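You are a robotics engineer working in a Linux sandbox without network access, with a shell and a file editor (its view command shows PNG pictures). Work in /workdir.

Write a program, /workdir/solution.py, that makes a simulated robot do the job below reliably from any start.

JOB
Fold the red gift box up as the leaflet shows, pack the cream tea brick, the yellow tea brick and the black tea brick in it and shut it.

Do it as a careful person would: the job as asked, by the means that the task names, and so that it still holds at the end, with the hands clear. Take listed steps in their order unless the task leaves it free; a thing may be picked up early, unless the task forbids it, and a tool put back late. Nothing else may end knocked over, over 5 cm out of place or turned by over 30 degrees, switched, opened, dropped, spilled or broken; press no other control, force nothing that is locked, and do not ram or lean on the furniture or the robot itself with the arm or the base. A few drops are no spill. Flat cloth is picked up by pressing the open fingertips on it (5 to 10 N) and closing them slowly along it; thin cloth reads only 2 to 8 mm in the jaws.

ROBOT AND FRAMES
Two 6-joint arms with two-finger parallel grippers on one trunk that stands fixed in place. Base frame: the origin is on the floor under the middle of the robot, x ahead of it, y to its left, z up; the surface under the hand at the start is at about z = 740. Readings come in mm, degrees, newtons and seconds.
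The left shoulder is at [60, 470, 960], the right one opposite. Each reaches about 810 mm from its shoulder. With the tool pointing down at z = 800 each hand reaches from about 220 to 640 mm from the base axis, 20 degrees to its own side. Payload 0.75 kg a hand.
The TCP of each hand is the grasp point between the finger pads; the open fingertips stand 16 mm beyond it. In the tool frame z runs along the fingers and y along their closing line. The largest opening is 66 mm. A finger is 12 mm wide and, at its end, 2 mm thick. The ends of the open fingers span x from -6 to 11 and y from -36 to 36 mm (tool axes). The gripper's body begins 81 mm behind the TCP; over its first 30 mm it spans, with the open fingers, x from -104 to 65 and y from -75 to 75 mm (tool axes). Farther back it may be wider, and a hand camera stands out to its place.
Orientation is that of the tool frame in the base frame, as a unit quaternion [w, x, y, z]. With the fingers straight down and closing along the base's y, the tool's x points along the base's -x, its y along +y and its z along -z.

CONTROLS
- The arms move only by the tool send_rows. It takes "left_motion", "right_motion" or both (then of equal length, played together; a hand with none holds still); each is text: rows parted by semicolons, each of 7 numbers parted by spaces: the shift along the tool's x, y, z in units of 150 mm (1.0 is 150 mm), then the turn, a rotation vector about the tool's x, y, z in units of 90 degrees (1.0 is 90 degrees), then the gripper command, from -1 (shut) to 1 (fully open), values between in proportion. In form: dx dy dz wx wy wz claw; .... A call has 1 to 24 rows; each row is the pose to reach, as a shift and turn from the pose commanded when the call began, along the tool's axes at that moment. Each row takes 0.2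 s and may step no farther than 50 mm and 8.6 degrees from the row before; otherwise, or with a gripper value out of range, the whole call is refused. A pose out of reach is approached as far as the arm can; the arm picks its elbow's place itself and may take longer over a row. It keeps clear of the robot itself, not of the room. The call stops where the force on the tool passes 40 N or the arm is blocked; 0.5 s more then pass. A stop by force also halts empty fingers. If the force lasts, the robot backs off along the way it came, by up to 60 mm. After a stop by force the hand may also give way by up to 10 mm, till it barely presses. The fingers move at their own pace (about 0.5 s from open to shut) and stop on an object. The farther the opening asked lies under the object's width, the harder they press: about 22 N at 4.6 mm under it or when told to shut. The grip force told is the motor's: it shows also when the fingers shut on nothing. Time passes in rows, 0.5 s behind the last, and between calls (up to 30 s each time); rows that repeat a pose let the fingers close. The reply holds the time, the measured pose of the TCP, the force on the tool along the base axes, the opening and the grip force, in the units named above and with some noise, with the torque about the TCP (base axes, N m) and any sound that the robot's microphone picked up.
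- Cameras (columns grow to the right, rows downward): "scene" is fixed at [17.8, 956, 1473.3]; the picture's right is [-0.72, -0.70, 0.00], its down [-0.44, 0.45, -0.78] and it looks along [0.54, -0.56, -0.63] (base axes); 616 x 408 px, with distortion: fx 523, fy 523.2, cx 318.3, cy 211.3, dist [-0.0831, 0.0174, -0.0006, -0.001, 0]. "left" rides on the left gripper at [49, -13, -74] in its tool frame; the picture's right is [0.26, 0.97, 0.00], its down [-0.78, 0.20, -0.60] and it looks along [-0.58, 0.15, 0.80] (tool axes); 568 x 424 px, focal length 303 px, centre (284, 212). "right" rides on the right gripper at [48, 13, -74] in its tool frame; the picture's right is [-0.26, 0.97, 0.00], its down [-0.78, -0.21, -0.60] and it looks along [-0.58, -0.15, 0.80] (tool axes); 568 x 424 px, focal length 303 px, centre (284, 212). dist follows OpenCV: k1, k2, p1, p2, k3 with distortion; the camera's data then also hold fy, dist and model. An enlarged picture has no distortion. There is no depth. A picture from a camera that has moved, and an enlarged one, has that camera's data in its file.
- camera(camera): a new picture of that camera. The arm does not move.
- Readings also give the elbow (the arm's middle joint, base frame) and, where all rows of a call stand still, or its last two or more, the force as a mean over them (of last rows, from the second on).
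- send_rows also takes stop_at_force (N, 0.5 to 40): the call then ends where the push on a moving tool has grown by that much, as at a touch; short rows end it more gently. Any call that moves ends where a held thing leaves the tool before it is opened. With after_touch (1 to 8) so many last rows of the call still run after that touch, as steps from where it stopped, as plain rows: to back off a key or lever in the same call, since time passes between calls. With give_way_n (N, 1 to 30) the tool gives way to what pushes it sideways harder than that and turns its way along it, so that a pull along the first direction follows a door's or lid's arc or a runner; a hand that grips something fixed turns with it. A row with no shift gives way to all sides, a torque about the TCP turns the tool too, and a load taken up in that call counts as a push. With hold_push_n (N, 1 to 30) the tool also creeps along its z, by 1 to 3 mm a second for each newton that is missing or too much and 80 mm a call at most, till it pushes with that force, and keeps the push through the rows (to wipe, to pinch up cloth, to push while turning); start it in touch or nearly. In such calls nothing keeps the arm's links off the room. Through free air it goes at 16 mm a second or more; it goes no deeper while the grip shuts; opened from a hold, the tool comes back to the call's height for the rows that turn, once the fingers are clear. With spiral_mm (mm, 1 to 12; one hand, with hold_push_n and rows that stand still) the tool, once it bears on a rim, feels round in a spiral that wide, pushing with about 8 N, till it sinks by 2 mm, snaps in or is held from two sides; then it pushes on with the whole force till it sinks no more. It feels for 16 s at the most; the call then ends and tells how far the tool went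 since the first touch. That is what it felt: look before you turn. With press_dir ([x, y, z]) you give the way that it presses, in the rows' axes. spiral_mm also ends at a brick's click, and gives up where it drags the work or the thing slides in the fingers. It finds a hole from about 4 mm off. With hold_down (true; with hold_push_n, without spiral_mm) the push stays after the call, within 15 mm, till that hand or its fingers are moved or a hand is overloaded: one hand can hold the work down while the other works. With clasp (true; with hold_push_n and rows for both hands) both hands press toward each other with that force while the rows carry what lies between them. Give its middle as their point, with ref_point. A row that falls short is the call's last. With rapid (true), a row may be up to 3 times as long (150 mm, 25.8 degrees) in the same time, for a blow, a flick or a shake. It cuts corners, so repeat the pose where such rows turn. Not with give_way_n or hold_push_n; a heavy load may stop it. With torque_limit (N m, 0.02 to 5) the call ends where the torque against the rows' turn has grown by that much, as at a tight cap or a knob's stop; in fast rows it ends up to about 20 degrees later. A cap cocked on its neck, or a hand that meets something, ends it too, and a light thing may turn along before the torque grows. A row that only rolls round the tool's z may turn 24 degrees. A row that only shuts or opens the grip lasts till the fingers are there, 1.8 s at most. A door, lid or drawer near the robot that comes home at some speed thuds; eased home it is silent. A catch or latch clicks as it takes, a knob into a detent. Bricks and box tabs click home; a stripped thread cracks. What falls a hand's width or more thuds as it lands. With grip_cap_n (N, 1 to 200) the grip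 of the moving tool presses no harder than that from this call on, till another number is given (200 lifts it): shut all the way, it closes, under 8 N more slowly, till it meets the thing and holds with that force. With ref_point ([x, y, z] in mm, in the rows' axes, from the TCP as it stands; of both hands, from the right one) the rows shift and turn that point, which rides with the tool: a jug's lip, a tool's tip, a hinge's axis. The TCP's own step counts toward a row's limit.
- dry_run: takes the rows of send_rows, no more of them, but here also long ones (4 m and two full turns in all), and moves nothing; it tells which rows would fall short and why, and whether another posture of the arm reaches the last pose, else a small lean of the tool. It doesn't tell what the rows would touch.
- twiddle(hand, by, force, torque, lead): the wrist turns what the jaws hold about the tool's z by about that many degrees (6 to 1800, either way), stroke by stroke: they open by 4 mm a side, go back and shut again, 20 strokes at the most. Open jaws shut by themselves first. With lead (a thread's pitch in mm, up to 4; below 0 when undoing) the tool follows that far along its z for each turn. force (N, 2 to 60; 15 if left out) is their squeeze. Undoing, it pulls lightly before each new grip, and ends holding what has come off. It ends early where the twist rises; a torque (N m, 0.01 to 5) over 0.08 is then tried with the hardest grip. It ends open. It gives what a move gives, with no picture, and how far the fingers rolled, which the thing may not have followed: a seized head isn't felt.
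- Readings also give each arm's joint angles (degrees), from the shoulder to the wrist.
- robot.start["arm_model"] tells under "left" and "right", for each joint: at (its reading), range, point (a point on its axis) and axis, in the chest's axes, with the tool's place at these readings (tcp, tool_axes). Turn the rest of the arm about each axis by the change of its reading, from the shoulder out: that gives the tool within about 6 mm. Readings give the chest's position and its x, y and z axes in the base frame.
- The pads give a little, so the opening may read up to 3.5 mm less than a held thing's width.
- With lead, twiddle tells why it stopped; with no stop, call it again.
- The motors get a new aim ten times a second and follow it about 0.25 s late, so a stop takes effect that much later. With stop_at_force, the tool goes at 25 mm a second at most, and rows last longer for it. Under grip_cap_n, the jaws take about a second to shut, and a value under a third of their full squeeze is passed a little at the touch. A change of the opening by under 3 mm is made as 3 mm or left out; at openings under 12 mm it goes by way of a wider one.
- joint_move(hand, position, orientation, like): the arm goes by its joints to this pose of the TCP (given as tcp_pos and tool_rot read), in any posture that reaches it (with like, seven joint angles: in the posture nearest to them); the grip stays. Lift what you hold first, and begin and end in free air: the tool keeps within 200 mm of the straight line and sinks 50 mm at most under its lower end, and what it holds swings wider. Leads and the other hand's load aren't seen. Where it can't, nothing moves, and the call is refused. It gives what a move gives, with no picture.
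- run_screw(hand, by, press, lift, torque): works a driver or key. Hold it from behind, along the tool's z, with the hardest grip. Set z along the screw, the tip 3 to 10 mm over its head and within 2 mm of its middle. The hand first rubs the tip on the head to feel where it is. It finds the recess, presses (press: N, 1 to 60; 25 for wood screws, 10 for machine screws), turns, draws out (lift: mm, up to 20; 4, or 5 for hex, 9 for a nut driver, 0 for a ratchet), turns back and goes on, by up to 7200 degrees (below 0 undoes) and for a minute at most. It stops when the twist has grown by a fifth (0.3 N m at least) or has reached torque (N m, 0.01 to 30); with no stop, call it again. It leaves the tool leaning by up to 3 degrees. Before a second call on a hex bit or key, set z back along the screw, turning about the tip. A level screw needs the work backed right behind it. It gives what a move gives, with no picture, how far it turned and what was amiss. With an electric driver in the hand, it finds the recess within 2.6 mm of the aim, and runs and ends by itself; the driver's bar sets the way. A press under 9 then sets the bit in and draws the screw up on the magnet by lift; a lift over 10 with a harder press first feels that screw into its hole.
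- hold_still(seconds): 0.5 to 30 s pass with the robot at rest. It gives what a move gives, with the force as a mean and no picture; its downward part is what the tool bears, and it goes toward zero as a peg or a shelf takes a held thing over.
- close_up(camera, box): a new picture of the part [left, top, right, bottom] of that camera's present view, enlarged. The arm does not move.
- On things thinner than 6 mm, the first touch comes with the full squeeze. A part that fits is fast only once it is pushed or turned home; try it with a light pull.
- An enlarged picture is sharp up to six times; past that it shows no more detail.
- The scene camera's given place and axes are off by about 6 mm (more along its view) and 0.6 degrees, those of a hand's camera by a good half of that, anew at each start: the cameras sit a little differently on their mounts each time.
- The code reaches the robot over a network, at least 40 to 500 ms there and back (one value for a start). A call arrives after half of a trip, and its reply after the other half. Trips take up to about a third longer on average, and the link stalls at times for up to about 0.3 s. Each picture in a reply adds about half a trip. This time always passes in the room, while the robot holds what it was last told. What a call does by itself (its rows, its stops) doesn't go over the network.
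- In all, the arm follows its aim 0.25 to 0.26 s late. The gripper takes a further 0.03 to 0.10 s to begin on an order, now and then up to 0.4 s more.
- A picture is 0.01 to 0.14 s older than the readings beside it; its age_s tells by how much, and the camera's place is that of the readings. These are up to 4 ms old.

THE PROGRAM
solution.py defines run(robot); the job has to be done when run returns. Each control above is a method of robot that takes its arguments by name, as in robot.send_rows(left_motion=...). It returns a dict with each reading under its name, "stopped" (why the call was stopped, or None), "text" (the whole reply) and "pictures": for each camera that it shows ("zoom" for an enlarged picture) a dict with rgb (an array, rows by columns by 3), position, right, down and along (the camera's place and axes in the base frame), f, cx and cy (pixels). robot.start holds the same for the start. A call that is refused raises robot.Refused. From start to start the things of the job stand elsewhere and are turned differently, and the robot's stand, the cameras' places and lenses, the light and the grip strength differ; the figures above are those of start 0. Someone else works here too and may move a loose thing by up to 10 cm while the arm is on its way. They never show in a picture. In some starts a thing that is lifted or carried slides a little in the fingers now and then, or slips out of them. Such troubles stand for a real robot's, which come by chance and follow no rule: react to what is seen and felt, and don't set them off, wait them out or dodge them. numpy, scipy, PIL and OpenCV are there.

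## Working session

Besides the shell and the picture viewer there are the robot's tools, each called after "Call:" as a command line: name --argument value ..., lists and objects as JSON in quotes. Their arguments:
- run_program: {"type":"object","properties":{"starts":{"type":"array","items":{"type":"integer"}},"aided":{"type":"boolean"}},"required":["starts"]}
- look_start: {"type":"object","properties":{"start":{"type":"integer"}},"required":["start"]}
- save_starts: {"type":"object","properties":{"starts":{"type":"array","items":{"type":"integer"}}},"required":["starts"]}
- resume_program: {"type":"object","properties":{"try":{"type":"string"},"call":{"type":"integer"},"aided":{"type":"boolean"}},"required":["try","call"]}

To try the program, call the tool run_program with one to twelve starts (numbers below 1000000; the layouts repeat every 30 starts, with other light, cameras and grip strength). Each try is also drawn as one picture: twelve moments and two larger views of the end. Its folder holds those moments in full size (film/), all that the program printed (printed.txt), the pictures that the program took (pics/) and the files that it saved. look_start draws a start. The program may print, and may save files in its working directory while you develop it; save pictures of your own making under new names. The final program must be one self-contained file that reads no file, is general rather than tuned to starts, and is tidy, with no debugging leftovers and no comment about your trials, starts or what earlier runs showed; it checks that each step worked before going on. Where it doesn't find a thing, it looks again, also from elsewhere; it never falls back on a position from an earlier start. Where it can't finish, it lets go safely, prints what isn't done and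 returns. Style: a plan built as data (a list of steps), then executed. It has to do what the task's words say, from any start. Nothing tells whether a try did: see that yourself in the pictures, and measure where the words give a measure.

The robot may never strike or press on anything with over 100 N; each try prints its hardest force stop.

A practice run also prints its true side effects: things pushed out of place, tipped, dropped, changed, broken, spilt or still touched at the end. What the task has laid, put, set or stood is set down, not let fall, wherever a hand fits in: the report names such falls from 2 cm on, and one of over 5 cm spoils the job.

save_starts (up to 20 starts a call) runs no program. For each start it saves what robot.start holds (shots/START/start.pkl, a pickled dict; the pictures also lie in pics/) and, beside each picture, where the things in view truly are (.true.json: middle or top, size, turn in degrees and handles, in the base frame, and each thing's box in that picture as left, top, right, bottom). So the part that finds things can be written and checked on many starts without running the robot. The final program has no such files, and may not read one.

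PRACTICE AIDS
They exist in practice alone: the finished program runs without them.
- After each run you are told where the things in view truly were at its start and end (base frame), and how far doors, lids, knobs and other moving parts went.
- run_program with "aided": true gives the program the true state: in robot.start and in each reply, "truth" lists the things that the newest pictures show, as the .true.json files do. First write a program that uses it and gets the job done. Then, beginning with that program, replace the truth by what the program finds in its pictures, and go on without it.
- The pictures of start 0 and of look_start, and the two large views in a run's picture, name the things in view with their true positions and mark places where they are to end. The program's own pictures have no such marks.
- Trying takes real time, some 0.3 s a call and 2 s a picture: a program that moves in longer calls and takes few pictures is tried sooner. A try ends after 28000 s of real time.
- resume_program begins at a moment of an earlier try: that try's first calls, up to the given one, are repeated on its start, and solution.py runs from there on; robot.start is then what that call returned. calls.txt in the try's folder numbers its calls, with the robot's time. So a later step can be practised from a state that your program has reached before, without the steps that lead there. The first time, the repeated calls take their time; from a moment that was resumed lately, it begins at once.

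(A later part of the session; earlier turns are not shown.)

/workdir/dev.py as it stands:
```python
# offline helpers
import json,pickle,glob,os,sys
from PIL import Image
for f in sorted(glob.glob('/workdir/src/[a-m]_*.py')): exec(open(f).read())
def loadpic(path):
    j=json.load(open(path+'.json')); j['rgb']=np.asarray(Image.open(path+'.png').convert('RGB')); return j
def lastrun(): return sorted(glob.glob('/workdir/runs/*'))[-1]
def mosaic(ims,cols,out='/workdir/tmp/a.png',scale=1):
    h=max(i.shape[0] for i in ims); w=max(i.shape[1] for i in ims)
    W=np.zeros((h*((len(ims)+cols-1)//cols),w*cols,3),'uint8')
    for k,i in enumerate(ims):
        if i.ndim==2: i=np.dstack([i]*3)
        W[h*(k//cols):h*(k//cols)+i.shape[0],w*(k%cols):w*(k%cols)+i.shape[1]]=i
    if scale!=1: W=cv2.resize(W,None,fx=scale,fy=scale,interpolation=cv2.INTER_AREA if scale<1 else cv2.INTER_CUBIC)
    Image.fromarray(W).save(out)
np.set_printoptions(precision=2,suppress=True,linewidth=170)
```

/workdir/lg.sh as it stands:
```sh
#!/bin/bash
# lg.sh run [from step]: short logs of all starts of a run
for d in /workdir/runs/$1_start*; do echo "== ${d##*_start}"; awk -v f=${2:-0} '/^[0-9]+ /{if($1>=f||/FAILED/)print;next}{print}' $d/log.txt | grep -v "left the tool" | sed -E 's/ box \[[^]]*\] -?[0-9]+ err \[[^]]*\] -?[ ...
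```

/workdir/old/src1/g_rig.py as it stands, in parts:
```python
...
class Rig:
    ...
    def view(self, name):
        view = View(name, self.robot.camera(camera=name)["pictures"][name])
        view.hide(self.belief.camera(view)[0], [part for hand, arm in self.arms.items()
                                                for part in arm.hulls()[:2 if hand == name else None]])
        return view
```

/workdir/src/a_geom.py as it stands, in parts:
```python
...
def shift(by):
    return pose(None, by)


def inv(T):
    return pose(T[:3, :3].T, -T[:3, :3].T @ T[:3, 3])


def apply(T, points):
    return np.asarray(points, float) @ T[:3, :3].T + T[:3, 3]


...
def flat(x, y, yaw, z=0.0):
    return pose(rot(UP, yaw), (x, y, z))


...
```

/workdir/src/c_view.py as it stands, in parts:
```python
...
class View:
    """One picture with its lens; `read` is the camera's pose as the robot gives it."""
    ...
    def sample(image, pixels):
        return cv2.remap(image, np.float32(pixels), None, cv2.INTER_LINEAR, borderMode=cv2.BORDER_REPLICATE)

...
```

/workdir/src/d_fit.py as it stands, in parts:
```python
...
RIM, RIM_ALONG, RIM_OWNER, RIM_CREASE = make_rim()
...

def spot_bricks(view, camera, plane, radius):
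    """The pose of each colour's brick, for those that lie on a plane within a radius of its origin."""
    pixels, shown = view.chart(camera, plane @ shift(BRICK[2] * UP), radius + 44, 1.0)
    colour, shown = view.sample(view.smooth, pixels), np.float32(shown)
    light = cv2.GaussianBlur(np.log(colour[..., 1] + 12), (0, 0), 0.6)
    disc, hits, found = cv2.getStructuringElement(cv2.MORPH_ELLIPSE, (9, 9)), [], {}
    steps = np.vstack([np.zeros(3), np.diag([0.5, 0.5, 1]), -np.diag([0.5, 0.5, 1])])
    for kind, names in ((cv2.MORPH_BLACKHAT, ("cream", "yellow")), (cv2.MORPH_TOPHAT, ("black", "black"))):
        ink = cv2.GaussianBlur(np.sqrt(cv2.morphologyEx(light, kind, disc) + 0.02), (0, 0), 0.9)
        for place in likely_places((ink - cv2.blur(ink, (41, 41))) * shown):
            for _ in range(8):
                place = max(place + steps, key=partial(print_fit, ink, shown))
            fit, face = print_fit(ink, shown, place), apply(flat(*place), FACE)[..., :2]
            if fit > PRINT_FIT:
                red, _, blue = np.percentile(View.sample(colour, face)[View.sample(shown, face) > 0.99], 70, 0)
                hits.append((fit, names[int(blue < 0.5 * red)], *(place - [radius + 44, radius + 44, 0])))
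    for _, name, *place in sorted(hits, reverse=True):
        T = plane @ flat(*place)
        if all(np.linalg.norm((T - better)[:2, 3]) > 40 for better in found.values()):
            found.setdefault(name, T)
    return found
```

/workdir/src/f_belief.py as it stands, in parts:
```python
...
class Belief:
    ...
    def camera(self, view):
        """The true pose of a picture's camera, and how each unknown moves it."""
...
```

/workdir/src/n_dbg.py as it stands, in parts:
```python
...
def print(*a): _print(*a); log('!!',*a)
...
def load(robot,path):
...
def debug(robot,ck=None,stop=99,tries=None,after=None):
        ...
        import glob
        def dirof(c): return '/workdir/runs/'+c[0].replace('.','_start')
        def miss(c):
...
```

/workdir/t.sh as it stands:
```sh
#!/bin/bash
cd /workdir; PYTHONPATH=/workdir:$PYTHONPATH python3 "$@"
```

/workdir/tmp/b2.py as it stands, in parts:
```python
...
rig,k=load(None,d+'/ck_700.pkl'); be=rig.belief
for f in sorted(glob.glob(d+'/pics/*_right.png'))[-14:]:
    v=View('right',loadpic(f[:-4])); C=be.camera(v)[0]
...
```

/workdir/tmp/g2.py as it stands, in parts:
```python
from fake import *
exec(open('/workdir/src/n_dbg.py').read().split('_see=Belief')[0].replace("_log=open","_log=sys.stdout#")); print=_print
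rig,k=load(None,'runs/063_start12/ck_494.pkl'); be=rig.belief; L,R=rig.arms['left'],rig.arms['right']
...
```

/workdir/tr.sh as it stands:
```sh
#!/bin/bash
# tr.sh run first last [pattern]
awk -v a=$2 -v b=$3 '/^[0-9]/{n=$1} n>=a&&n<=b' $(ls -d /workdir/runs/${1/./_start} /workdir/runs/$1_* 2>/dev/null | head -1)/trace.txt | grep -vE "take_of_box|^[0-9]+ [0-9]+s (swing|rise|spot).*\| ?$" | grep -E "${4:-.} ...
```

View /workdir/tmp/a.png

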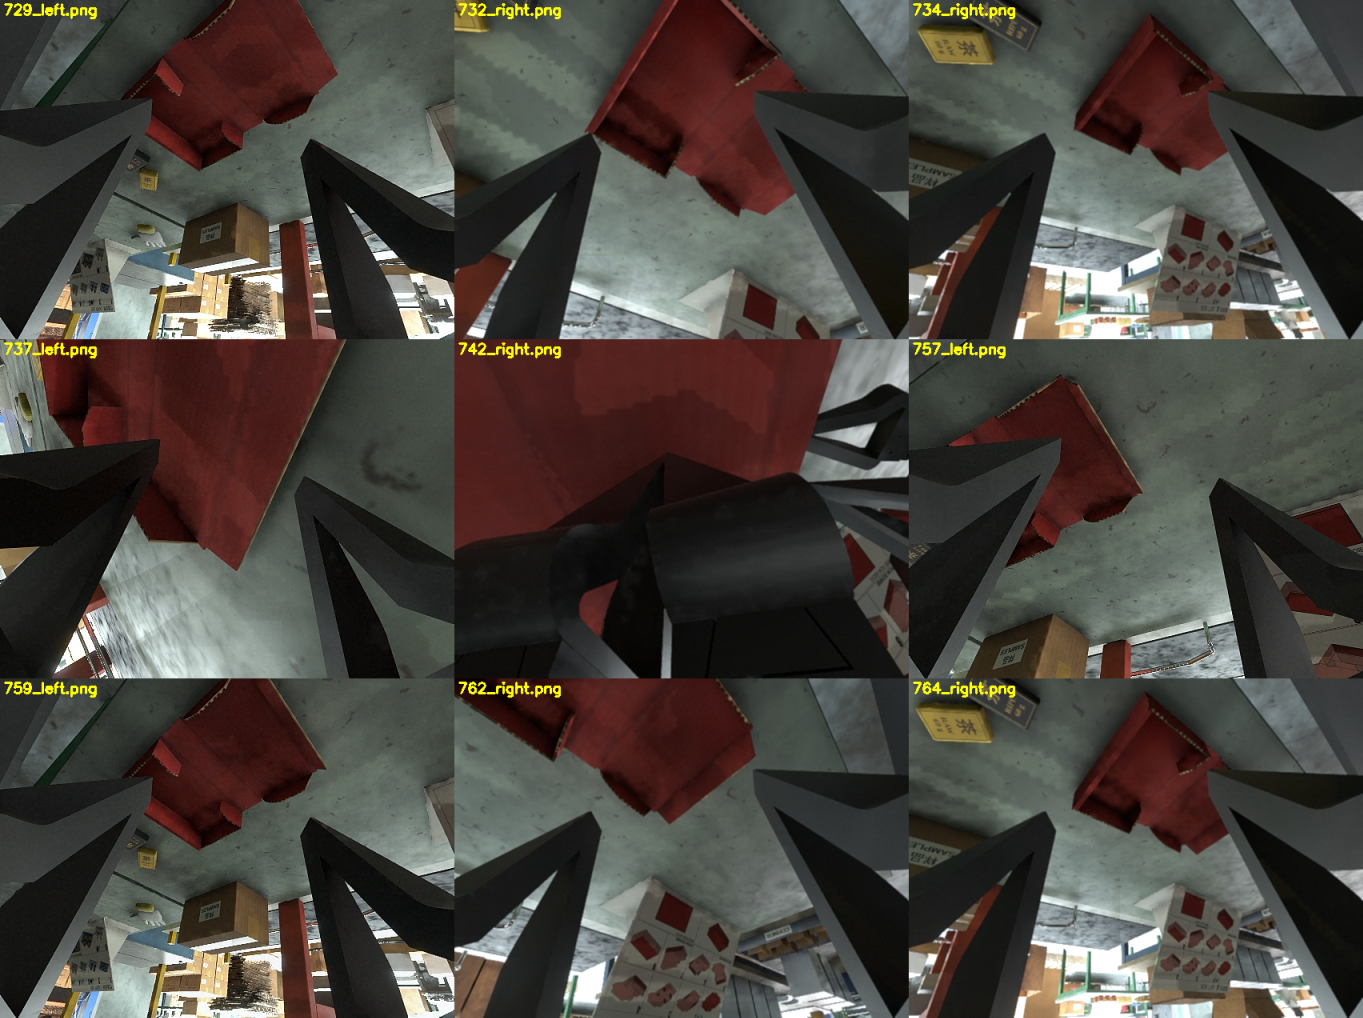

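```bash
cd /workdir && cat > tmp/col.py <<'E'
from dev import *
exec(open('/workdir/src/n_dbg.py').read())
import inspect
src=open('/workdir/src/d_fit.py').read()
src=src[src.index('def spot_bricks'):].replace('def spot_bricks','def spot2').replace("hits.append((fit,","OUT.append((fit,names[1],View.sample(colour, face)[View.sample(shown, face) > 0.99],place[:2]-radius-44+plane[:2,3],np.percentile(view.rgb.reshape(-1,3),50,0))); hits.append((fit,")
exec(src)
res=[]
for run in sys.argv[1:]:
    d=run_dir=glob.glob('/workdir/runs/'+run.replace('.','_start'))[0]
    cks=sorted(glob.glob(d+'/ck_*.pkl'),key=lambda f:int(f.split('_')[-1][:-4])); rig,_=load(None,cks[min(4,len(cks)-1)])
    fs=sorted(glob.glob(d+'/pics/*_right.png'),key=lambda f:int(os.path.basename(f).split('_')[0]))
    for f in fs:
        v=View('right',loadpic(f[:-4])); C=rig.belief.camera(v)[0]
        if C[2,2]>-.6: continue
        n=int(os.path.basename(f).split('_')[0])
        if 150<n<760: continue
        mid=C[:3,3]+C[:3,2]*(rig.belief.table-C[2,3])/C[2,2]
        OUT=[]; spot2(v,C,shift(mid),190)
        seen=[]
        for o in sorted(OUT,key=lambda o:-o[0]):
            if o[1]=='yellow' and all(np.linalg.norm(o[3]-s)>40 for s in seen): res.append((run,n,o[0],o[2],o[3],o[4],C[2,3]-rig.belief.table)); seen.append(o[3])
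pickle.dump(res,open('/workdir/tmp/col_%s.pkl'%sys.argv[1],'wb'))
E
(./t.sh tmp/col.py 080.7 080.6 079.0 079.1 > /dev/null &  ./t.sh tmp/col.py 080.4 080.5 079.2 079.3 >/dev/null; wait); cat > tmp/col2.py <<'E'
from dev import *
res=sum((pickle.load(open(f,'rb')) for f in sorted(glob.glob('/workdir/tmp/col_*.pkl'))),[])
last=None
for run,n,fit,px,p,med,h in res:
    c=np.percentile(px,70,0); key=(run,tuple((p/30).round()),round(c[2]/c[0]*12))
    if key==last: continue
    last=key
    print(run,n,'%.2f'%fit,p.round(),'h%.0f'%h,c.round(),'b/r %.2f b/g %.2f'%(c[2]/c[0],c[2]/c[1]),med)
E
./t.sh tmp/col2.py | awk '{k=$1 $4 $5; if(c[k]++<2)print}' | head -120
```

```text
080.4 0 0.81 [ 417. -106.] h364 [254. 252. 240.] b/r 0.95 b/g 0.95 [165. 107.  94.]
080.4 38 0.82 [ 417. -106.] h303 [254. 253. 248.] b/r 0.98 b/g 0.98 [168. 168. 142.]
080.4 46 0.83 [ 317. -191.] h304 [243. 211.  83.] b/r 0.34 b/g 0.39 [155. 166. 142.]
080.4 61 0.87 [ 494. -274.] h152 [243. 236. 204.] b/r 0.84 b/g 0.86 [135. 146. 126.]
080.4 69 0.88 [ 318. -190.] h143 [211. 181.  71.] b/r 0.34 b/g 0.40 [162. 146. 113.]
080.4 79 0.86 [ 336. -275.] h152 [247. 213.  83.] b/r 0.33 b/g 0.39 [148. 140. 107.]
080.4 91 0.81 [ 496. -273.] h302 [254. 254. 251.] b/r 0.99 b/g 0.99 [165. 164. 141.]
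080.4 96 0.82 [ 495. -274.] h142 [254. 254. 241.] b/r 0.95 b/g 0.95 [144. 155. 133.]
080.4 105 0.76 [ 493. -273.] h150 [254. 254. 254.] b/r 1.00 b/g 1.00 [132. 140. 109.]
080.4 813 0.86 [ 494. -274.] h142 [254. 254. 223.] b/r 0.88 b/g 0.88 [138. 145. 121.]
080.4 818 0.77 [ 338. -278.] h154 [253. 236. 102.] b/r 0.40 b/g 0.43 [103.  74.  66.]
080.4 824 0.87 [350. -76.] h155 [248. 238. 203.] b/r 0.82 b/g 0.85 [108.  76.  67.]
080.4 824 0.74 [ 338. -278.] h155 [254. 247. 108.] b/r 0.43 b/g 0.44 [108.  76.  67.]
080.4 829 0.85 [ 335. -276.] h139 [254. 231.  92.] b/r 0.36 b/g 0.40 [129. 141. 112.]
080.4 840 0.86 [398. -76.] h154 [237. 201.  80.] b/r 0.34 b/g 0.40 [96. 48. 40.]
080.4 840 0.85 [343. -77.] h154 [186. 176. 148.] b/r 0.80 b/g 0.84 [96. 48. 40.]
080.4 857 0.80 [397. -77.] h153 [198. 165.  55.] b/r 0.28 b/g 0.34 [102.  66.  51.]
080.4 862 0.84 [344. -76.] h229 [225. 212. 180.] b/r 0.80 b/g 0.85 [140.  76.  65.]
080.4 862 0.82 [399. -75.] h229 [231. 198.  82.] b/r 0.36 b/g 0.42 [140.  76.  65.]
080.4 866 0.78 [398. -72.] h137 [254. 244.  96.] b/r 0.38 b/g 0.39 [59. 39. 32.]
080.5 0 0.71 [ 345. -233.] h390 [191. 173.  72.] b/r 0.37 b/g 0.41 [100.  77.  66.]
080.5 0 0.70 [424. -98.] h390 [196. 199. 181.] b/r 0.92 b/g 0.91 [100.  77.  66.]
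080.5 38 0.71 [ 344. -232.] h307 [194. 176.  73.] b/r 0.38 b/g 0.42 [111. 125. 115.]
080.5 42 0.78 [424. -97.] h307 [204. 209. 190.] b/r 0.93 b/g 0.91 [105. 118. 109.]
080.5 42 0.71 [ 344. -232.] h307 [185. 167.  69.] b/r 0.37 b/g 0.41 [105. 118. 109.]
080.5 51 0.87 [425. -97.] h147 [180. 183. 166.] b/r 0.92 b/g 0.91 [107. 122. 113.]
080.5 61 0.87 [ 415. -275.] h155 [185. 188. 171.] b/r 0.92 b/g 0.91 [102. 113. 104.]
080.5 68 0.78 [ 368. -169.] h146 [173. 155.  57.] b/r 0.33 b/g 0.37 [104. 120. 110.]
080.5 74 0.86 [ 374. -149.] h147 [163. 146.  53.] b/r 0.33 b/g 0.36 [100. 114. 103.]
080.5 74 0.70 [ 414. -276.] h147 [203. 208. 189.] b/r 0.93 b/g 0.91 [100. 114. 103.]
080.5 80 0.87 [ 374. -149.] h146 [174. 155.  57.] b/r 0.33 b/g 0.37 [108. 122. 109.]
080.5 90 0.86 [ 335. -274.] h156 [198. 178.  71.] b/r 0.36 b/g 0.40 [116. 129. 117.]
080.5 90 0.81 [ 415. -276.] h156 [213. 217. 198.] b/r 0.93 b/g 0.91 [116. 129. 117.]
080.5 820 0.81 [ 335. -274.] h147 [188. 170.  73.] b/r 0.39 b/g 0.43 [ 94. 106.  93.]
080.5 825 0.79 [ 334. -275.] h160 [203. 183.  72.] b/r 0.36 b/g 0.39 [93. 50. 48.]
080.5 831 0.84 [350. -77.] h160 [174. 175. 159.] b/r 0.91 b/g 0.91 [84. 49. 46.]
080.5 831 0.79 [ 334. -275.] h160 [191. 172.  67.] b/r 0.35 b/g 0.39 [84. 49. 46.]
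080.5 847 0.86 [402. -76.] h160 [173. 155.  64.] b/r 0.37 b/g 0.41 [69. 36. 31.]
080.5 847 0.77 [346. -77.] h160 [177. 178. 162.] b/r 0.92 b/g 0.91 [69. 36. 31.]
080.5 864 0.79 [397. -76.] h159 [177. 157.  67.] b/r 0.38 b/g 0.43 [69. 46. 41.]
080.5 864 0.78 [345. -77.] h159 [202. 203. 185.] b/r 0.92 b/g 0.91 [69. 46. 41.]
080.5 869 0.83 [347. -75.] h235 [175. 176. 159.] b/r 0.91 b/g 0.91 [97. 56. 51.]
080.5 869 0.81 [399. -74.] h235 [172. 153.  60.] b/r 0.35 b/g 0.39 [97. 56. 51.]
080.5 873 0.73 [348. -72.] h139 [201. 202. 183.] b/r 0.91 b/g 0.91 [77. 52. 49.]
079.2 52 0.87 [281.  18.] h140 [227. 210. 176.] b/r 0.78 b/g 0.84 [140. 132. 111.]
079.2 63 0.88 [ 493. -276.] h147 [233. 219. 183.] b/r 0.78 b/g 0.83 [122. 128. 106.]
079.2 69 0.86 [ 271. -120.] h139 [196. 164.  65.] b/r 0.33 b/g 0.40 [106. 111.  83.]
079.2 79 0.86 [ 335. -276.] h147 [207. 171.  64.] b/r 0.31 b/g 0.37 [107. 113.  88.]
079.2 97 0.72 [ 493. -276.] h146 [243. 234. 203.] b/r 0.83 b/g 0.87 [102. 103.  76.]
079.2 97 0.68 [ 334. -275.] h146 [189. 155.  48.] b/r 0.25 b/g 0.31 [102. 103.  76.]
079.3 0 0.79 [ 450. -135.] h320 [216. 184.  76.] b/r 0.35 b/g 0.41 [120. 124. 112.]
079.3 0 0.71 [590. -43.] h320 [215. 204. 183.] b/r 0.85 b/g 0.90 [120. 124. 112.]
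079.3 37 0.80 [ 449. -134.] h303 [227. 197.  82.] b/r 0.36 b/g 0.41 [128. 133. 121.]
079.3 37 0.73 [588. -42.] h303 [230. 219. 199.] b/r 0.87 b/g 0.91 [128. 133. 121.]
079.3 41 0.80 [ 450. -134.] h302 [227. 197.  82.] b/r 0.36 b/g 0.41 [128. 133. 121.]
079.3 41 0.72 [589. -43.] h302 [229. 219. 199.] b/r 0.87 b/g 0.91 [128. 133. 121.]
079.3 44 0.77 [590. -43.] h306 [221. 214. 197.] b/r 0.89 b/g 0.92 [118. 121. 106.]
079.3 67 0.79 [ 436. -140.] h303 [225. 196.  82.] b/r 0.36 b/g 0.42 [126. 131. 120.]
079.3 67 0.77 [482. -63.] h303 [234. 227. 210.] b/r 0.90 b/g 0.93 [126. 131. 120.]
079.3 72 0.88 [483. -63.] h144 [191. 182. 164.] b/r 0.86 b/g 0.90 [116. 123. 110.]
079.3 72 0.84 [ 437. -140.] h144 [187. 158.  62.] b/r 0.33 b/g 0.39 [116. 123. 110.]
079.3 82 0.87 [ 494. -274.] h152 [206. 197. 177.] b/r 0.86 b/g 0.90 [111. 119. 109.]
079.3 90 0.88 [ 436. -139.] h144 [215. 181.  71.] b/r 0.33 b/g 0.39 [139. 144. 126.]
079.3 99 0.88 [ 336. -276.] h153 [205. 174.  70.] b/r 0.34 b/g 0.40 [123. 132. 117.]
079.3 114 0.81 [ 494. -273.] h152 [206. 197. 178.] b/r 0.87 b/g 0.90 [104. 109.  93.]
079.3 114 0.80 [ 334. -276.] h152 [181. 153.  65.] b/r 0.36 b/g 0.42 [104. 109.  93.]
080.7 41 0.73 [311.  -5.] h301 [123. 117. 104.] b/r 0.84 b/g 0.89 [78. 82. 74.]
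080.7 61 0.74 [ 485. -313.] h302 [154. 133.  66.] b/r 0.43 b/g 0.50 [83. 93. 85.]
080.7 65 0.79 [310.  -4.] h301 [146. 147. 130.] b/r 0.89 b/g 0.88 [86. 72. 67.]
080.7 80 0.84 [ 336. -273.] h151 [129. 129. 113.] b/r 0.87 b/g 0.88 [77. 81. 76.]
080.7 98 0.74 [ 485. -314.] h301 [143. 124.  61.] b/r 0.43 b/g 0.49 [76. 85. 77.]
080.7 796 0.84 [ 335. -273.] h143 [117. 117. 102.] b/r 0.87 b/g 0.87 [60. 66. 62.]
080.7 807 0.82 [351. -76.] h154 [104. 100.  88.] b/r 0.85 b/g 0.88 [54. 49. 47.]
080.7 823 0.82 [401. -76.] h153 [85. 72. 44.] b/r 0.52 b/g 0.61 [56. 47. 41.]
080.7 823 0.68 [343. -76.] h153 [113. 109.  97.] b/r 0.85 b/g 0.89 [56. 47. 41.]
080.7 828 0.72 [402. -73.] h302 [86. 73. 49.] b/r 0.57 b/g 0.67 [67. 63. 57.]
080.7 838 0.78 [345. -76.] h303 [115. 107.  96.] b/r 0.84 b/g 0.89 [68. 53. 50.]
080.7 838 0.75 [402. -75.] h303 [87. 74. 50.] b/r 0.57 b/g 0.67 [68. 53. 50.]
080.7 847 0.67 [346. -74.] h303 [126. 118. 106.] b/r 0.85 b/g 0.90 [71. 71. 70.]
080.7 850 0.73 [402. -73.] h227 [81. 69. 46.] b/r 0.56 b/g 0.66 [60. 49. 45.]
080.7 859 0.79 [345. -76.] h226 [108. 103.  92.] b/r 0.85 b/g 0.89 [58. 38. 35.]
080.7 859 0.78 [403. -75.] h226 [81. 70. 46.] b/r 0.56 b/g 0.65 [58. 38. 35.]
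080.7 868 0.72 [346. -74.] h226 [121. 112. 101.] b/r 0.84 b/g 0.90 [64. 62. 60.]
080.7 868 0.66 [404. -73.] h226 [94. 81. 58.] b/r 0.62 b/g 0.72 [64. 62. 60.]
080.7 881 0.76 [345. -75.] h314 [101.  94.  84.] b/r 0.83 b/g 0.89 [63. 57. 50.]
080.7 881 0.74 [402. -74.] h314 [77. 65. 45.] b/r 0.59 b/g 0.69 [63. 57. 50.]
080.7 895 0.78 [345. -75.] h302 [109. 104.  92.] b/r 0.85 b/g 0.89 [65. 53. 50.]
080.7 895 0.73 [402. -74.] h302 [84. 72. 48.] b/r 0.57 b/g 0.66 [65. 53. 50.]
080.7 904 0.69 [346. -73.] h303 [105.  96.  87.] b/r 0.82 b/g 0.90 [57. 57. 56.]
080.7 916 0.81 [403. -75.] h227 [89. 77. 50.] b/r 0.56 b/g 0.65 [63. 42. 38.]
080.7 952 0.73 [402. -75.] h303 [81. 70. 46.] b/r 0.57 b/g 0.66 [64. 51. 48.]
080.7 983 0.65 [404. -72.] h227 [90. 78. 57.] b/r 0.64 b/g 0.74 [63. 62. 59.]
080.6 0 0.81 [ 402. -239.] h304 [235. 199.  69.] b/r 0.29 b/g 0.35 [126. 120. 103.]
080.6 0 0.69 [594. -42.] h304 [180. 160. 141.] b/r 0.78 b/g 0.88 [126. 120. 103.]
080.6 25 0.80 [594. -41.] h255 [191. 178. 156.] b/r 0.82 b/g 0.88 [156.  87.  81.]
080.6 38 0.83 [ 401. -239.] h305 [254. 221.  77.] b/r 0.30 b/g 0.35 [142. 141. 123.]
080.6 38 0.74 [594. -42.] h305 [235. 221. 195.] b/r 0.83 b/g 0.88 [142. 141. 123.]
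080.6 42 0.83 [ 401. -239.] h306 [229. 194.  66.] b/r 0.29 b/g 0.34 [123. 123. 107.]
080.6 49 0.80 [ 402. -239.] h304 [237. 201.  71.] b/r 0.30 b/g 0.35 [124. 128. 113.]
080.6 68 0.80 [ 487. -126.] h305 [249. 240. 216.] b/r 0.87 b/g 0.90 [137. 137. 120.]
080.6 89 0.80 [ 486. -158.] h303 [246. 234. 209.] b/r 0.85 b/g 0.89 [136. 135. 118.]
080.6 103 0.87 [ 492. -275.] h153 [229. 216. 194.] b/r 0.85 b/g 0.90 [112. 103.  91.]
080.6 109 0.78 [ 493. -275.] h145 [161. 150. 130.] b/r 0.80 b/g 0.86 [129. 136. 112.]
080.6 118 0.85 [ 333. -273.] h153 [223. 188.  77.] b/r 0.35 b/g 0.41 [127. 121.  97.]
080.6 136 0.77 [ 331. -273.] h145 [241. 208.  99.] b/r 0.41 b/g 0.48 [114. 119. 106.]
080.6 136 0.73 [ 441. -292.] h145 [254. 246. 228.] b/r 0.90 b/g 0.93 [114. 119. 106.]
080.6 145 0.74 [ 333. -273.] h154 [254. 227. 110.] b/r 0.43 b/g 0.48 [124. 109.  94.]
080.6 857 0.81 [ 332. -273.] h307 [218. 182.  61.] b/r 0.28 b/g 0.34 [104.  68.  62.]
080.6 866 0.76 [ 332. -273.] h230 [254. 226.  92.] b/r 0.36 b/g 0.40 [125. 128. 109.]
079.0 0 0.79 [410. -15.] h297 [113. 114. 101.] b/r 0.90 b/g 0.89 [65. 71. 66.]
079.0 0 0.73 [ 527. -189.] h297 [117. 104.  58.] b/r 0.49 b/g 0.55 [65. 71. 66.]
079.0 38 0.76 [409. -15.] h296 [104. 104.  93.] b/r 0.89 b/g 0.89 [60. 65. 62.]
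079.0 42 0.79 [ 527. -189.] h300 [124. 110.  56.] b/r 0.45 b/g 0.51 [69. 71. 65.]
079.0 47 0.84 [409. -16.] h134 [135. 135. 119.] b/r 0.89 b/g 0.89 [83. 59. 57.]
079.0 58 0.83 [ 334. -275.] h146 [129. 130. 115.] b/r 0.89 b/g 0.89 [74. 79. 76.]
079.0 74 0.84 [ 493. -277.] h152 [106.  93.  45.] b/r 0.42 b/g 0.48 [64. 71. 63.]
079.0 92 0.73 [ 334. -275.] h152 [135. 134. 120.] b/r 0.89 b/g 0.90 [74. 80. 74.]
079.0 92 0.67 [ 493. -276.] h152 [125. 113.  66.] b/r 0.53 b/g 0.59 [74. 80. 74.]
079.1 0 0.76 [ 411. -146.] h334 [215. 215. 197.] b/r 0.92 b/g 0.91 [117. 122.  94.]
079.1 49 0.80 [348. -17.] h301 [227. 207.  89.] b/r 0.39 b/g 0.43 [134. 121. 100.]
```

```bash
cd /workdir && cat > tmp/col2.py <<'E'
from dev import *
res=sum((pickle.load(open(f,'rb')) for f in sorted(glob.glob('/workdir/tmp/col_*.pkl'))),[])
rows=[]
for run,n,fit,px,p,med,h in res:
    c=np.percentile(px,70,0); d=px-px.mean(0); s=d.T@d[:,1]
    rows.append((c[2]/c[0],c[2]/c[1],s[2]/s[0],s[2]/s[1],*np.percentile(px,3,0)/c[1],c[1],fit,run,n))
rows.sort()
A=np.array([r[:9] for r in rows]); y=A[:,0]<.71
np.set_printoptions(precision=2)
for m in (y,~y): print(m.sum(),'\n',A[m].min(0),'\n',np.median(A[m],0),'\n',A[m].max(0))
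k=y.sum()
for r in rows[k-5:k+5]: print(np.array(r[:9]),r[9:])
E
./t.sh tmp/col2.py
```

```text
92 
 [ 0.25  0.31  0.17  0.19  0.1   0.08  0.07 65.29  0.65] 
 [  0.36   0.41   0.27   0.29   0.73   0.58   0.27 175.24   0.8 ] 
 [  0.64   0.74   0.46   0.48   0.88   0.79   0.6  252.56   0.88]
93 
 [ 0.78  0.83  0.77  0.82  0.09  0.09  0.06 94.48  0.67] 
 [  0.87   0.9    1.28   0.89   0.7    0.48   0.44 197.19   0.79] 
 [  1.     1.     2.16   1.1    0.82   0.66   0.62 254.21   0.88]
[ 0.59  0.69  0.23  0.27  0.85  0.73  0.54 65.29  0.74] ('080.7', 881)
[ 0.59  0.69  0.2   0.24  0.87  0.76  0.57 73.49  0.75] ('080.7', 886)
[ 0.59  0.69  0.27  0.31  0.86  0.74  0.54 75.95  0.71] ('080.7', 938)
[ 0.62  0.72  0.21  0.25  0.88  0.78  0.6  80.96  0.66] ('080.7', 868)
[ 0.64  0.74  0.27  0.31  0.88  0.79  0.6  77.82  0.65] ('080.7', 983)
[  0.78   0.84   1.05   0.84   0.56   0.3    0.25 210.3    0.87] ('079.2', 52)
[  0.78   0.88   0.77   0.86   0.2    0.2    0.18 160.18   0.69] ('080.6', 0)
[  0.78   0.83   1.28   0.84   0.67   0.37   0.29 219.37   0.88] ('079.2', 63)
[  0.8    0.84   0.95   0.86   0.21   0.17   0.13 175.52   0.85] ('080.4', 840)
[  0.8    0.85   1.12   0.86   0.71   0.42   0.35 211.97   0.84] ('080.4', 862)
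```

```bash
cd /workdir && cat > tmp/bp.py <<'E'
from dev import *
ring=np.array([(x,y,0) for x in np.linspace(-22,22,9) for y in np.linspace(-38,38,13)])
for s in range(20):
    seen={}
    for f in glob.glob('/workdir/shots/%d/pics/*.true.json'%s):
        for t in json.load(open(f))['things']:
            if t['name'] in('tea brick','red gift box'): seen[tuple(t['centre'])]=t
    br=[t for t in seen.values() if t['name']=='tea brick']; bx=[t for t in seen.values() if t['name']!='tea brick'][0]
    Ts=[flat(*t['centre'][:2],t['yaw']) for t in br]; B=flat(*bx['centre'][:2],bx['yaw'])
    g=[ (np.abs(apply(inv(a)@b,ring)[:,:2])-[22,38]).max(1).min() for a in Ts for b in Ts if a is not b]
    rim=apply(B,RIM)
    gb=[(np.abs(apply(inv(a),rim)[:,:2])-[22,38]).max(1).min() for a in Ts]
    print(s,[(int(t['centre'][0]),int(t['centre'][1]),int(t['yaw'])) for t in br],'gap %.0f'%min(g,default=0),'to blank %.0f'%min(gb),'box',bx['centre'][:2],bx['yaw'])
E
./t.sh tmp/bp.py; ./lg.sh 080 0 | grep -A14 "== 6"; ./tr.sh 080.6 60 150 "carry|lower|spot |draw|pick" | head -60
```

```text
0 [(412, -17, 132), (529, -192, -78), (541, -81, -72)] gap 54 to blank 8 box [381.0, 175.0] -75.0
1 [(407, -145, -125), (345, -17, 58), (541, -52, -76)] gap 45 to blank 56 box [387.0, 236.0] -19.0
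2 [(279, 16, 105), (266, -122, -158), (423, -18, 65)] gap 49 to blank 39 box [371.0, 260.0] 7.0
3 [(593, -39, -112), (454, -132, -7), (353, -5, -152)] gap 57 to blank 72 box [504.0, 251.0] 17.0
4 [(420, -109, 86), (320, -192, 137), (551, -73, 56)] gap 36 to blank 12 box [361.0, 93.0] 20.0
5 [(429, -98, 118), (350, -234, -53), (566, -131, -164)] gap 50 to blank 37 box [376.0, 238.0] -142.0
6 [(596, -43, -177), (402, -241, -75), (617, -207, -83)] gap 102 to blank 23 box [385.0, 167.0] -95.0
7 [(308, -1, 122), (486, -309, 35), (477, -77, -100)] gap 90 to blank 29 box [448.0, 174.0] 41.0
8 [(309, -5, -71), (379, -166, 155), (477, 2, -142)] gap 72 to blank 6 box [295.0, 180.0] -66.0
9 [(387, -118, 88), (345, -304, 76), (482, -110, 178)] gap 35 to blank 73 box [430.0, 183.0] 19.0
10 [(319, -174, 16), (393, -5, -107), (562, 37, 72)] gap 72 to blank 34 box [475.0, 286.0] -21.0
11 [(552, -136, -27), (336, -166, -5), (421, 11, -129)] gap 106 to blank 74 box [417.0, 331.0] 42.0
12 [(551, -61, 58), (279, -153, 10), (368, -188, 105)] gap 19 to blank 15 box [406.0, 112.0] 31.0
13 [(382, -250, -97), (337, -158, -96), (402, 14, 14)] gap 42 to blank 19 box [295.0, 214.0] 11.0
14 [(383, -64, 30), (396, -184, -58), (596, -49, 42)] gap 48 to blank 48 box [372.0, 212.0] -50.0
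15 [(452, -171, 63), (274, 18, -127), (379, -55, 67)] gap 38 to blank 98 box [490.0, 231.0] 3.0
16 [(357, -197, -175), (226, -208, -130), (450, -139, -119)] gap 30 to blank 61 box [312.0, 222.0] -167.0
17 [(254, -66, -157), (465, -62, 56), (318, 75, 172)] gap 54 to blank 40 box [406.0, 301.0] -121.0
18 [(469, -107, 18), (377, -173, -177), (291, -1, -151)] gap 46 to blank 78 box [377.0, 296.0] 20.0
19 [(281, 23, 180), (527, -58, 179), (269, -119, 175)] gap 64 to blank 13 box [427.0, 210.0] 11.0
== 6
0 find blank [27 54s] 
!! lay cream brick aside: right hand does not hold what it should (opening 0 mm)
1 lay cream brick aside [84 139s] 
2 lay yellow brick aside [97 158s] 
3 lay black brick aside [129 211s] 
4 calibrate arms at work place [178 308s] 
5 start left side [200 343s] ls=11(11)
6 start right side [222 380s] rs=10(11)
7 fold left side up [256 435s] ls=82(83) lfe=-25(-25) lbe=-25(-26)
8 fold right side up [288 485s] rs=81(82) rfe=-21(-21) rbe=-22(-22)
9 turn left front ear in [317 549s] lfe=75(76)
10 turn left back ear in [345 609s] lbe=75(76)
11 square left back ear [370 668s] lbe=101(102)
12 turn right front ear in [399 731s] rfe=74(74)
60 pick r[284 130 9] lag[0 0 -1] w59.0 | 
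61 pick r[284 129 7] lag[-1 1 1] w43.2 | 
62 carry r[367 143 37] lag[64 8 1] w7.9 | 
63 anchor l[-246 -74 257] lag[0 0 0] w65.9 | 
64 anchor r[367 142 37] lag[0 0 -0] w0.0 | 
65 carry r[429 149 37] lag[2 2 1] w0.0 | 
66 withdraw r[433 150 106] lag[-2 1 2] w0.0 | 
   spot yellow [ 402. -238.] err [-0.5  2.5] 0; cream [ 487. -158.] err [-1.  2.] 0
74 travel r[316 131 53] lag[-1 1 -0] w65.9 | 
   spot cream [ 487. -158.] err [-1.5  2. ] 0
76 pick r[317 131 27] lag[-1 1 -1] w59.8 | 
77 pick r[317 130 8] lag[-2 2 -0] w59.8 | 
78 pick r[317 130 6] lag[-2 2 2] w43.2 | 
79 carry r[431 150 36] lag[0 1 2] w43.2 | 
80 lower r[432 149 6] lag[-1 2 2] w43.2 | 
   spot cream [ 492. -274.] err [-0.5  1.5] 0
87 travel r[402 54 54] lag[1 1 -1] w65.9 | 
   spot yellow [ 402. -239.] err [0.1 2.1] 0; cream [ 493. -276.] err [0.2 0.5] 0
89 pick r[403 55 26] lag[0 0 0] w59.0 | 
90 pick r[404 55 9] lag[-1 0 -1] w59.0 | 
91 pick r[405 54 7] lag[-1 1 1] w43.2 | 
92 carry r[445 -8 37] lag[1 0 1] w43.2 | 
93 lower r[446 -10 8] lag[0 1 -0] w43.2 | 
   spot yellow [ 334. -272.] err [-0.5  2.5] 0
100 travel r[351 265 30] lag[-1 1 -0] w0.0 | 
101 draw_near r[417 154 19] lag[-1 1 -1] w0.0 | 
102 withdraw r[424 143 55] lag[-1 -1 1] w0.0 | 
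   spot cream [ 442. -291.] err [-0.5  2. ] 0; black [ 498. -260.] err [-0.5  2. ] 0
110 travel r[416 152 54] lag[0 1 -1] w65.9 | 
   spot black [ 498. -260.] err [-1.   1.9] 0; cream [ 442. -291.] err [-1.3  1.7] 0
112 pick r[416 151 27] lag[0 2 -1] w59.8 | 
113 pick r[417 150 7] lag[-1 3 1] w59.8 | 
114 pick r[418 150 6] lag[-2 3 2] w43.2 | 
115 carry r[438 71 37] lag[0 0 1] w43.2 | 
116 lower r[436 74 17] lag[2 -3 -9] w43.6 | 
   spot 
   spot 
   spot 
   spot yellow [ 333. -273.] err [-1.  2.] 0; black [ 405. -278.] err [-2.   1.5] -1
142 withdraw l[-124 77 40] lag[0 1 1] w42.5 | x=376
```

```bash
cd /workdir && ./tr.sh 080.5 50 90 "carry|lower|spot |draw|pick" | head -40; grep -h "left the tool\|!!" runs/08*/log.txt runs/079*/log.txt runs/077*/log.txt | cut -c1-170; ls runs/080_start5/*.txt; tail -5 runs/080_start5/calls.txt
```

```text
52 travel r[310 355 53] lag[1 0 -0] w65.9 | 
   spot yellow [ 368. -168.] err [ -8.4 -11.2] 0
57 travel r[253 319 54] lag[0 0 -1] w65.9 | 
   spot yellow [ 374. -149.] err [-4.1  0.2] 0; cream [ 414. -277.] err [-5.8 -0.6] -1
62 travel r[236 307 53] lag[0 0 0] w65.9 | 
   spot yellow [ 374. -149.] err [-4.1  0.2] 0
64 pick r[235 307 27] lag[0 0 -1] w59.9 | 
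65 pick r[236 307 7] lag[0 0 1] w59.9 | 
66 pick r[238 307 5] lag[-2 1 3] w43.5 | 
67 carry r[343 383 38] lag[1 0 0] w43.5 | 
68 lower r[345 384 7] lag[-1 -1 1] w43.5 | 
   spot yellow [ 335. -274.] err [-5.   1.5] 0
75 travel r[77 410 31] lag[-1 -2 -1] w0.0 | 
76 draw_near r[206 400 19] lag[0 -1 -1] w0.0 | 
77 withdraw r[220 399 54] lag[0 0 2] w0.0 | 
   spot cream [ 414. -276.] err [-6.  0.] -1; black [ 452. -204.] err [-5.5  0.5] 0
85 travel r[208 398 53] lag[0 0 -0] w65.9 | 
   spot black [ 451. -203.] err [-5.6  1. ] 0
87 pick r[207 398 26] lag[0 -1 -0] w58.9 | 
88 pick r[207 398 8] lag[1 -1 -0] w58.9 | 
89 pick r[208 398 6] lag[0 0 2] w43.5 | 
90 carry r[219 480 37] lag[-1 1 1] w43.5 | 
   [537] follow<roll_over ['stopped in row 2 (right hand): the held thing left the tool; the commanded pose is now the measured one']
   [62] carry<move_brick<lay_aside ['stopped in row 7 (right hand): the held thing left the tool; the commanded pose is now the measured one']
!! lay the cream brick aside: the right hand does not hold what it should (opening 0 mm)
   [553] follow<roll_over ['stopped in row 2 (right hand): the held thing left the tool; the commanded pose is now the measured one']
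!! pack the cream brick: the cream brick is nowhere in sight
!! pack the cream brick: the cream brick is nowhere in sight
!! pack the cream brick: the cream brick is nowhere in sight
   [508] follow<roll_over ['stopped in row 2 (right hand): the held thing left the tool; the commanded pose is now the measured one']
   [512] follow<roll_over ['stopped in row 2 (right hand): the held thing left the tool; the commanded pose is now the measured one']
!! pack the yellow brick: the yellow brick is nowhere in sight
!! pack the yellow brick: the yellow brick is nowhere in sight
!! pack the yellow brick: the yellow brick is nowhere in sight
!! calibrate the arms at the work place: stopped in row 7 (left hand): the force on the tool passed its limit at 40 N (the readings are from after the stop); the commande
!! start the right side: the right hand does not hold what it should (opening 18 mm)
!! start the right side: the right hand does not hold what it should (opening 18 mm)
!! start the right side: the right hand does not hold what it should (opening 14 mm)
!! calibrate the arms at the work place: the left hand does not hold what it should (opening 43 mm)
!! fold the right side up: the box is not as it was last seen
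!! fold the right side up: the box is not as it was last seen
!! square the left back ear: the check shows it not done
!! square the left back ear: the check shows it not done
!! square the left back ear: the check shows it not done
!! lock the front wall: stopped in row 2 (right hand): the force on the tool passed its limit at 40 N (the readings are from after the stop); the commanded pose is now th
!! lock the front wall: the box is not as it was last seen
!! lock the front wall: the box is not as it was last seen
!! fold the left side up: the check shows it not done
!! fold the left side up: the box is not as it was last seen
!! fold the left side up: the box is not as it was last seen
runs/080_start5/calls.txt
runs/080_start5/log.txt
runs/080_start5/printed.txt
runs/080_start5/trace.txt
858 1792.8 s send_rows
859 1796.0 s send_rows
860 1796.4 s camera
861 1799.6 s send_rows
862 1799.9 s camera
```

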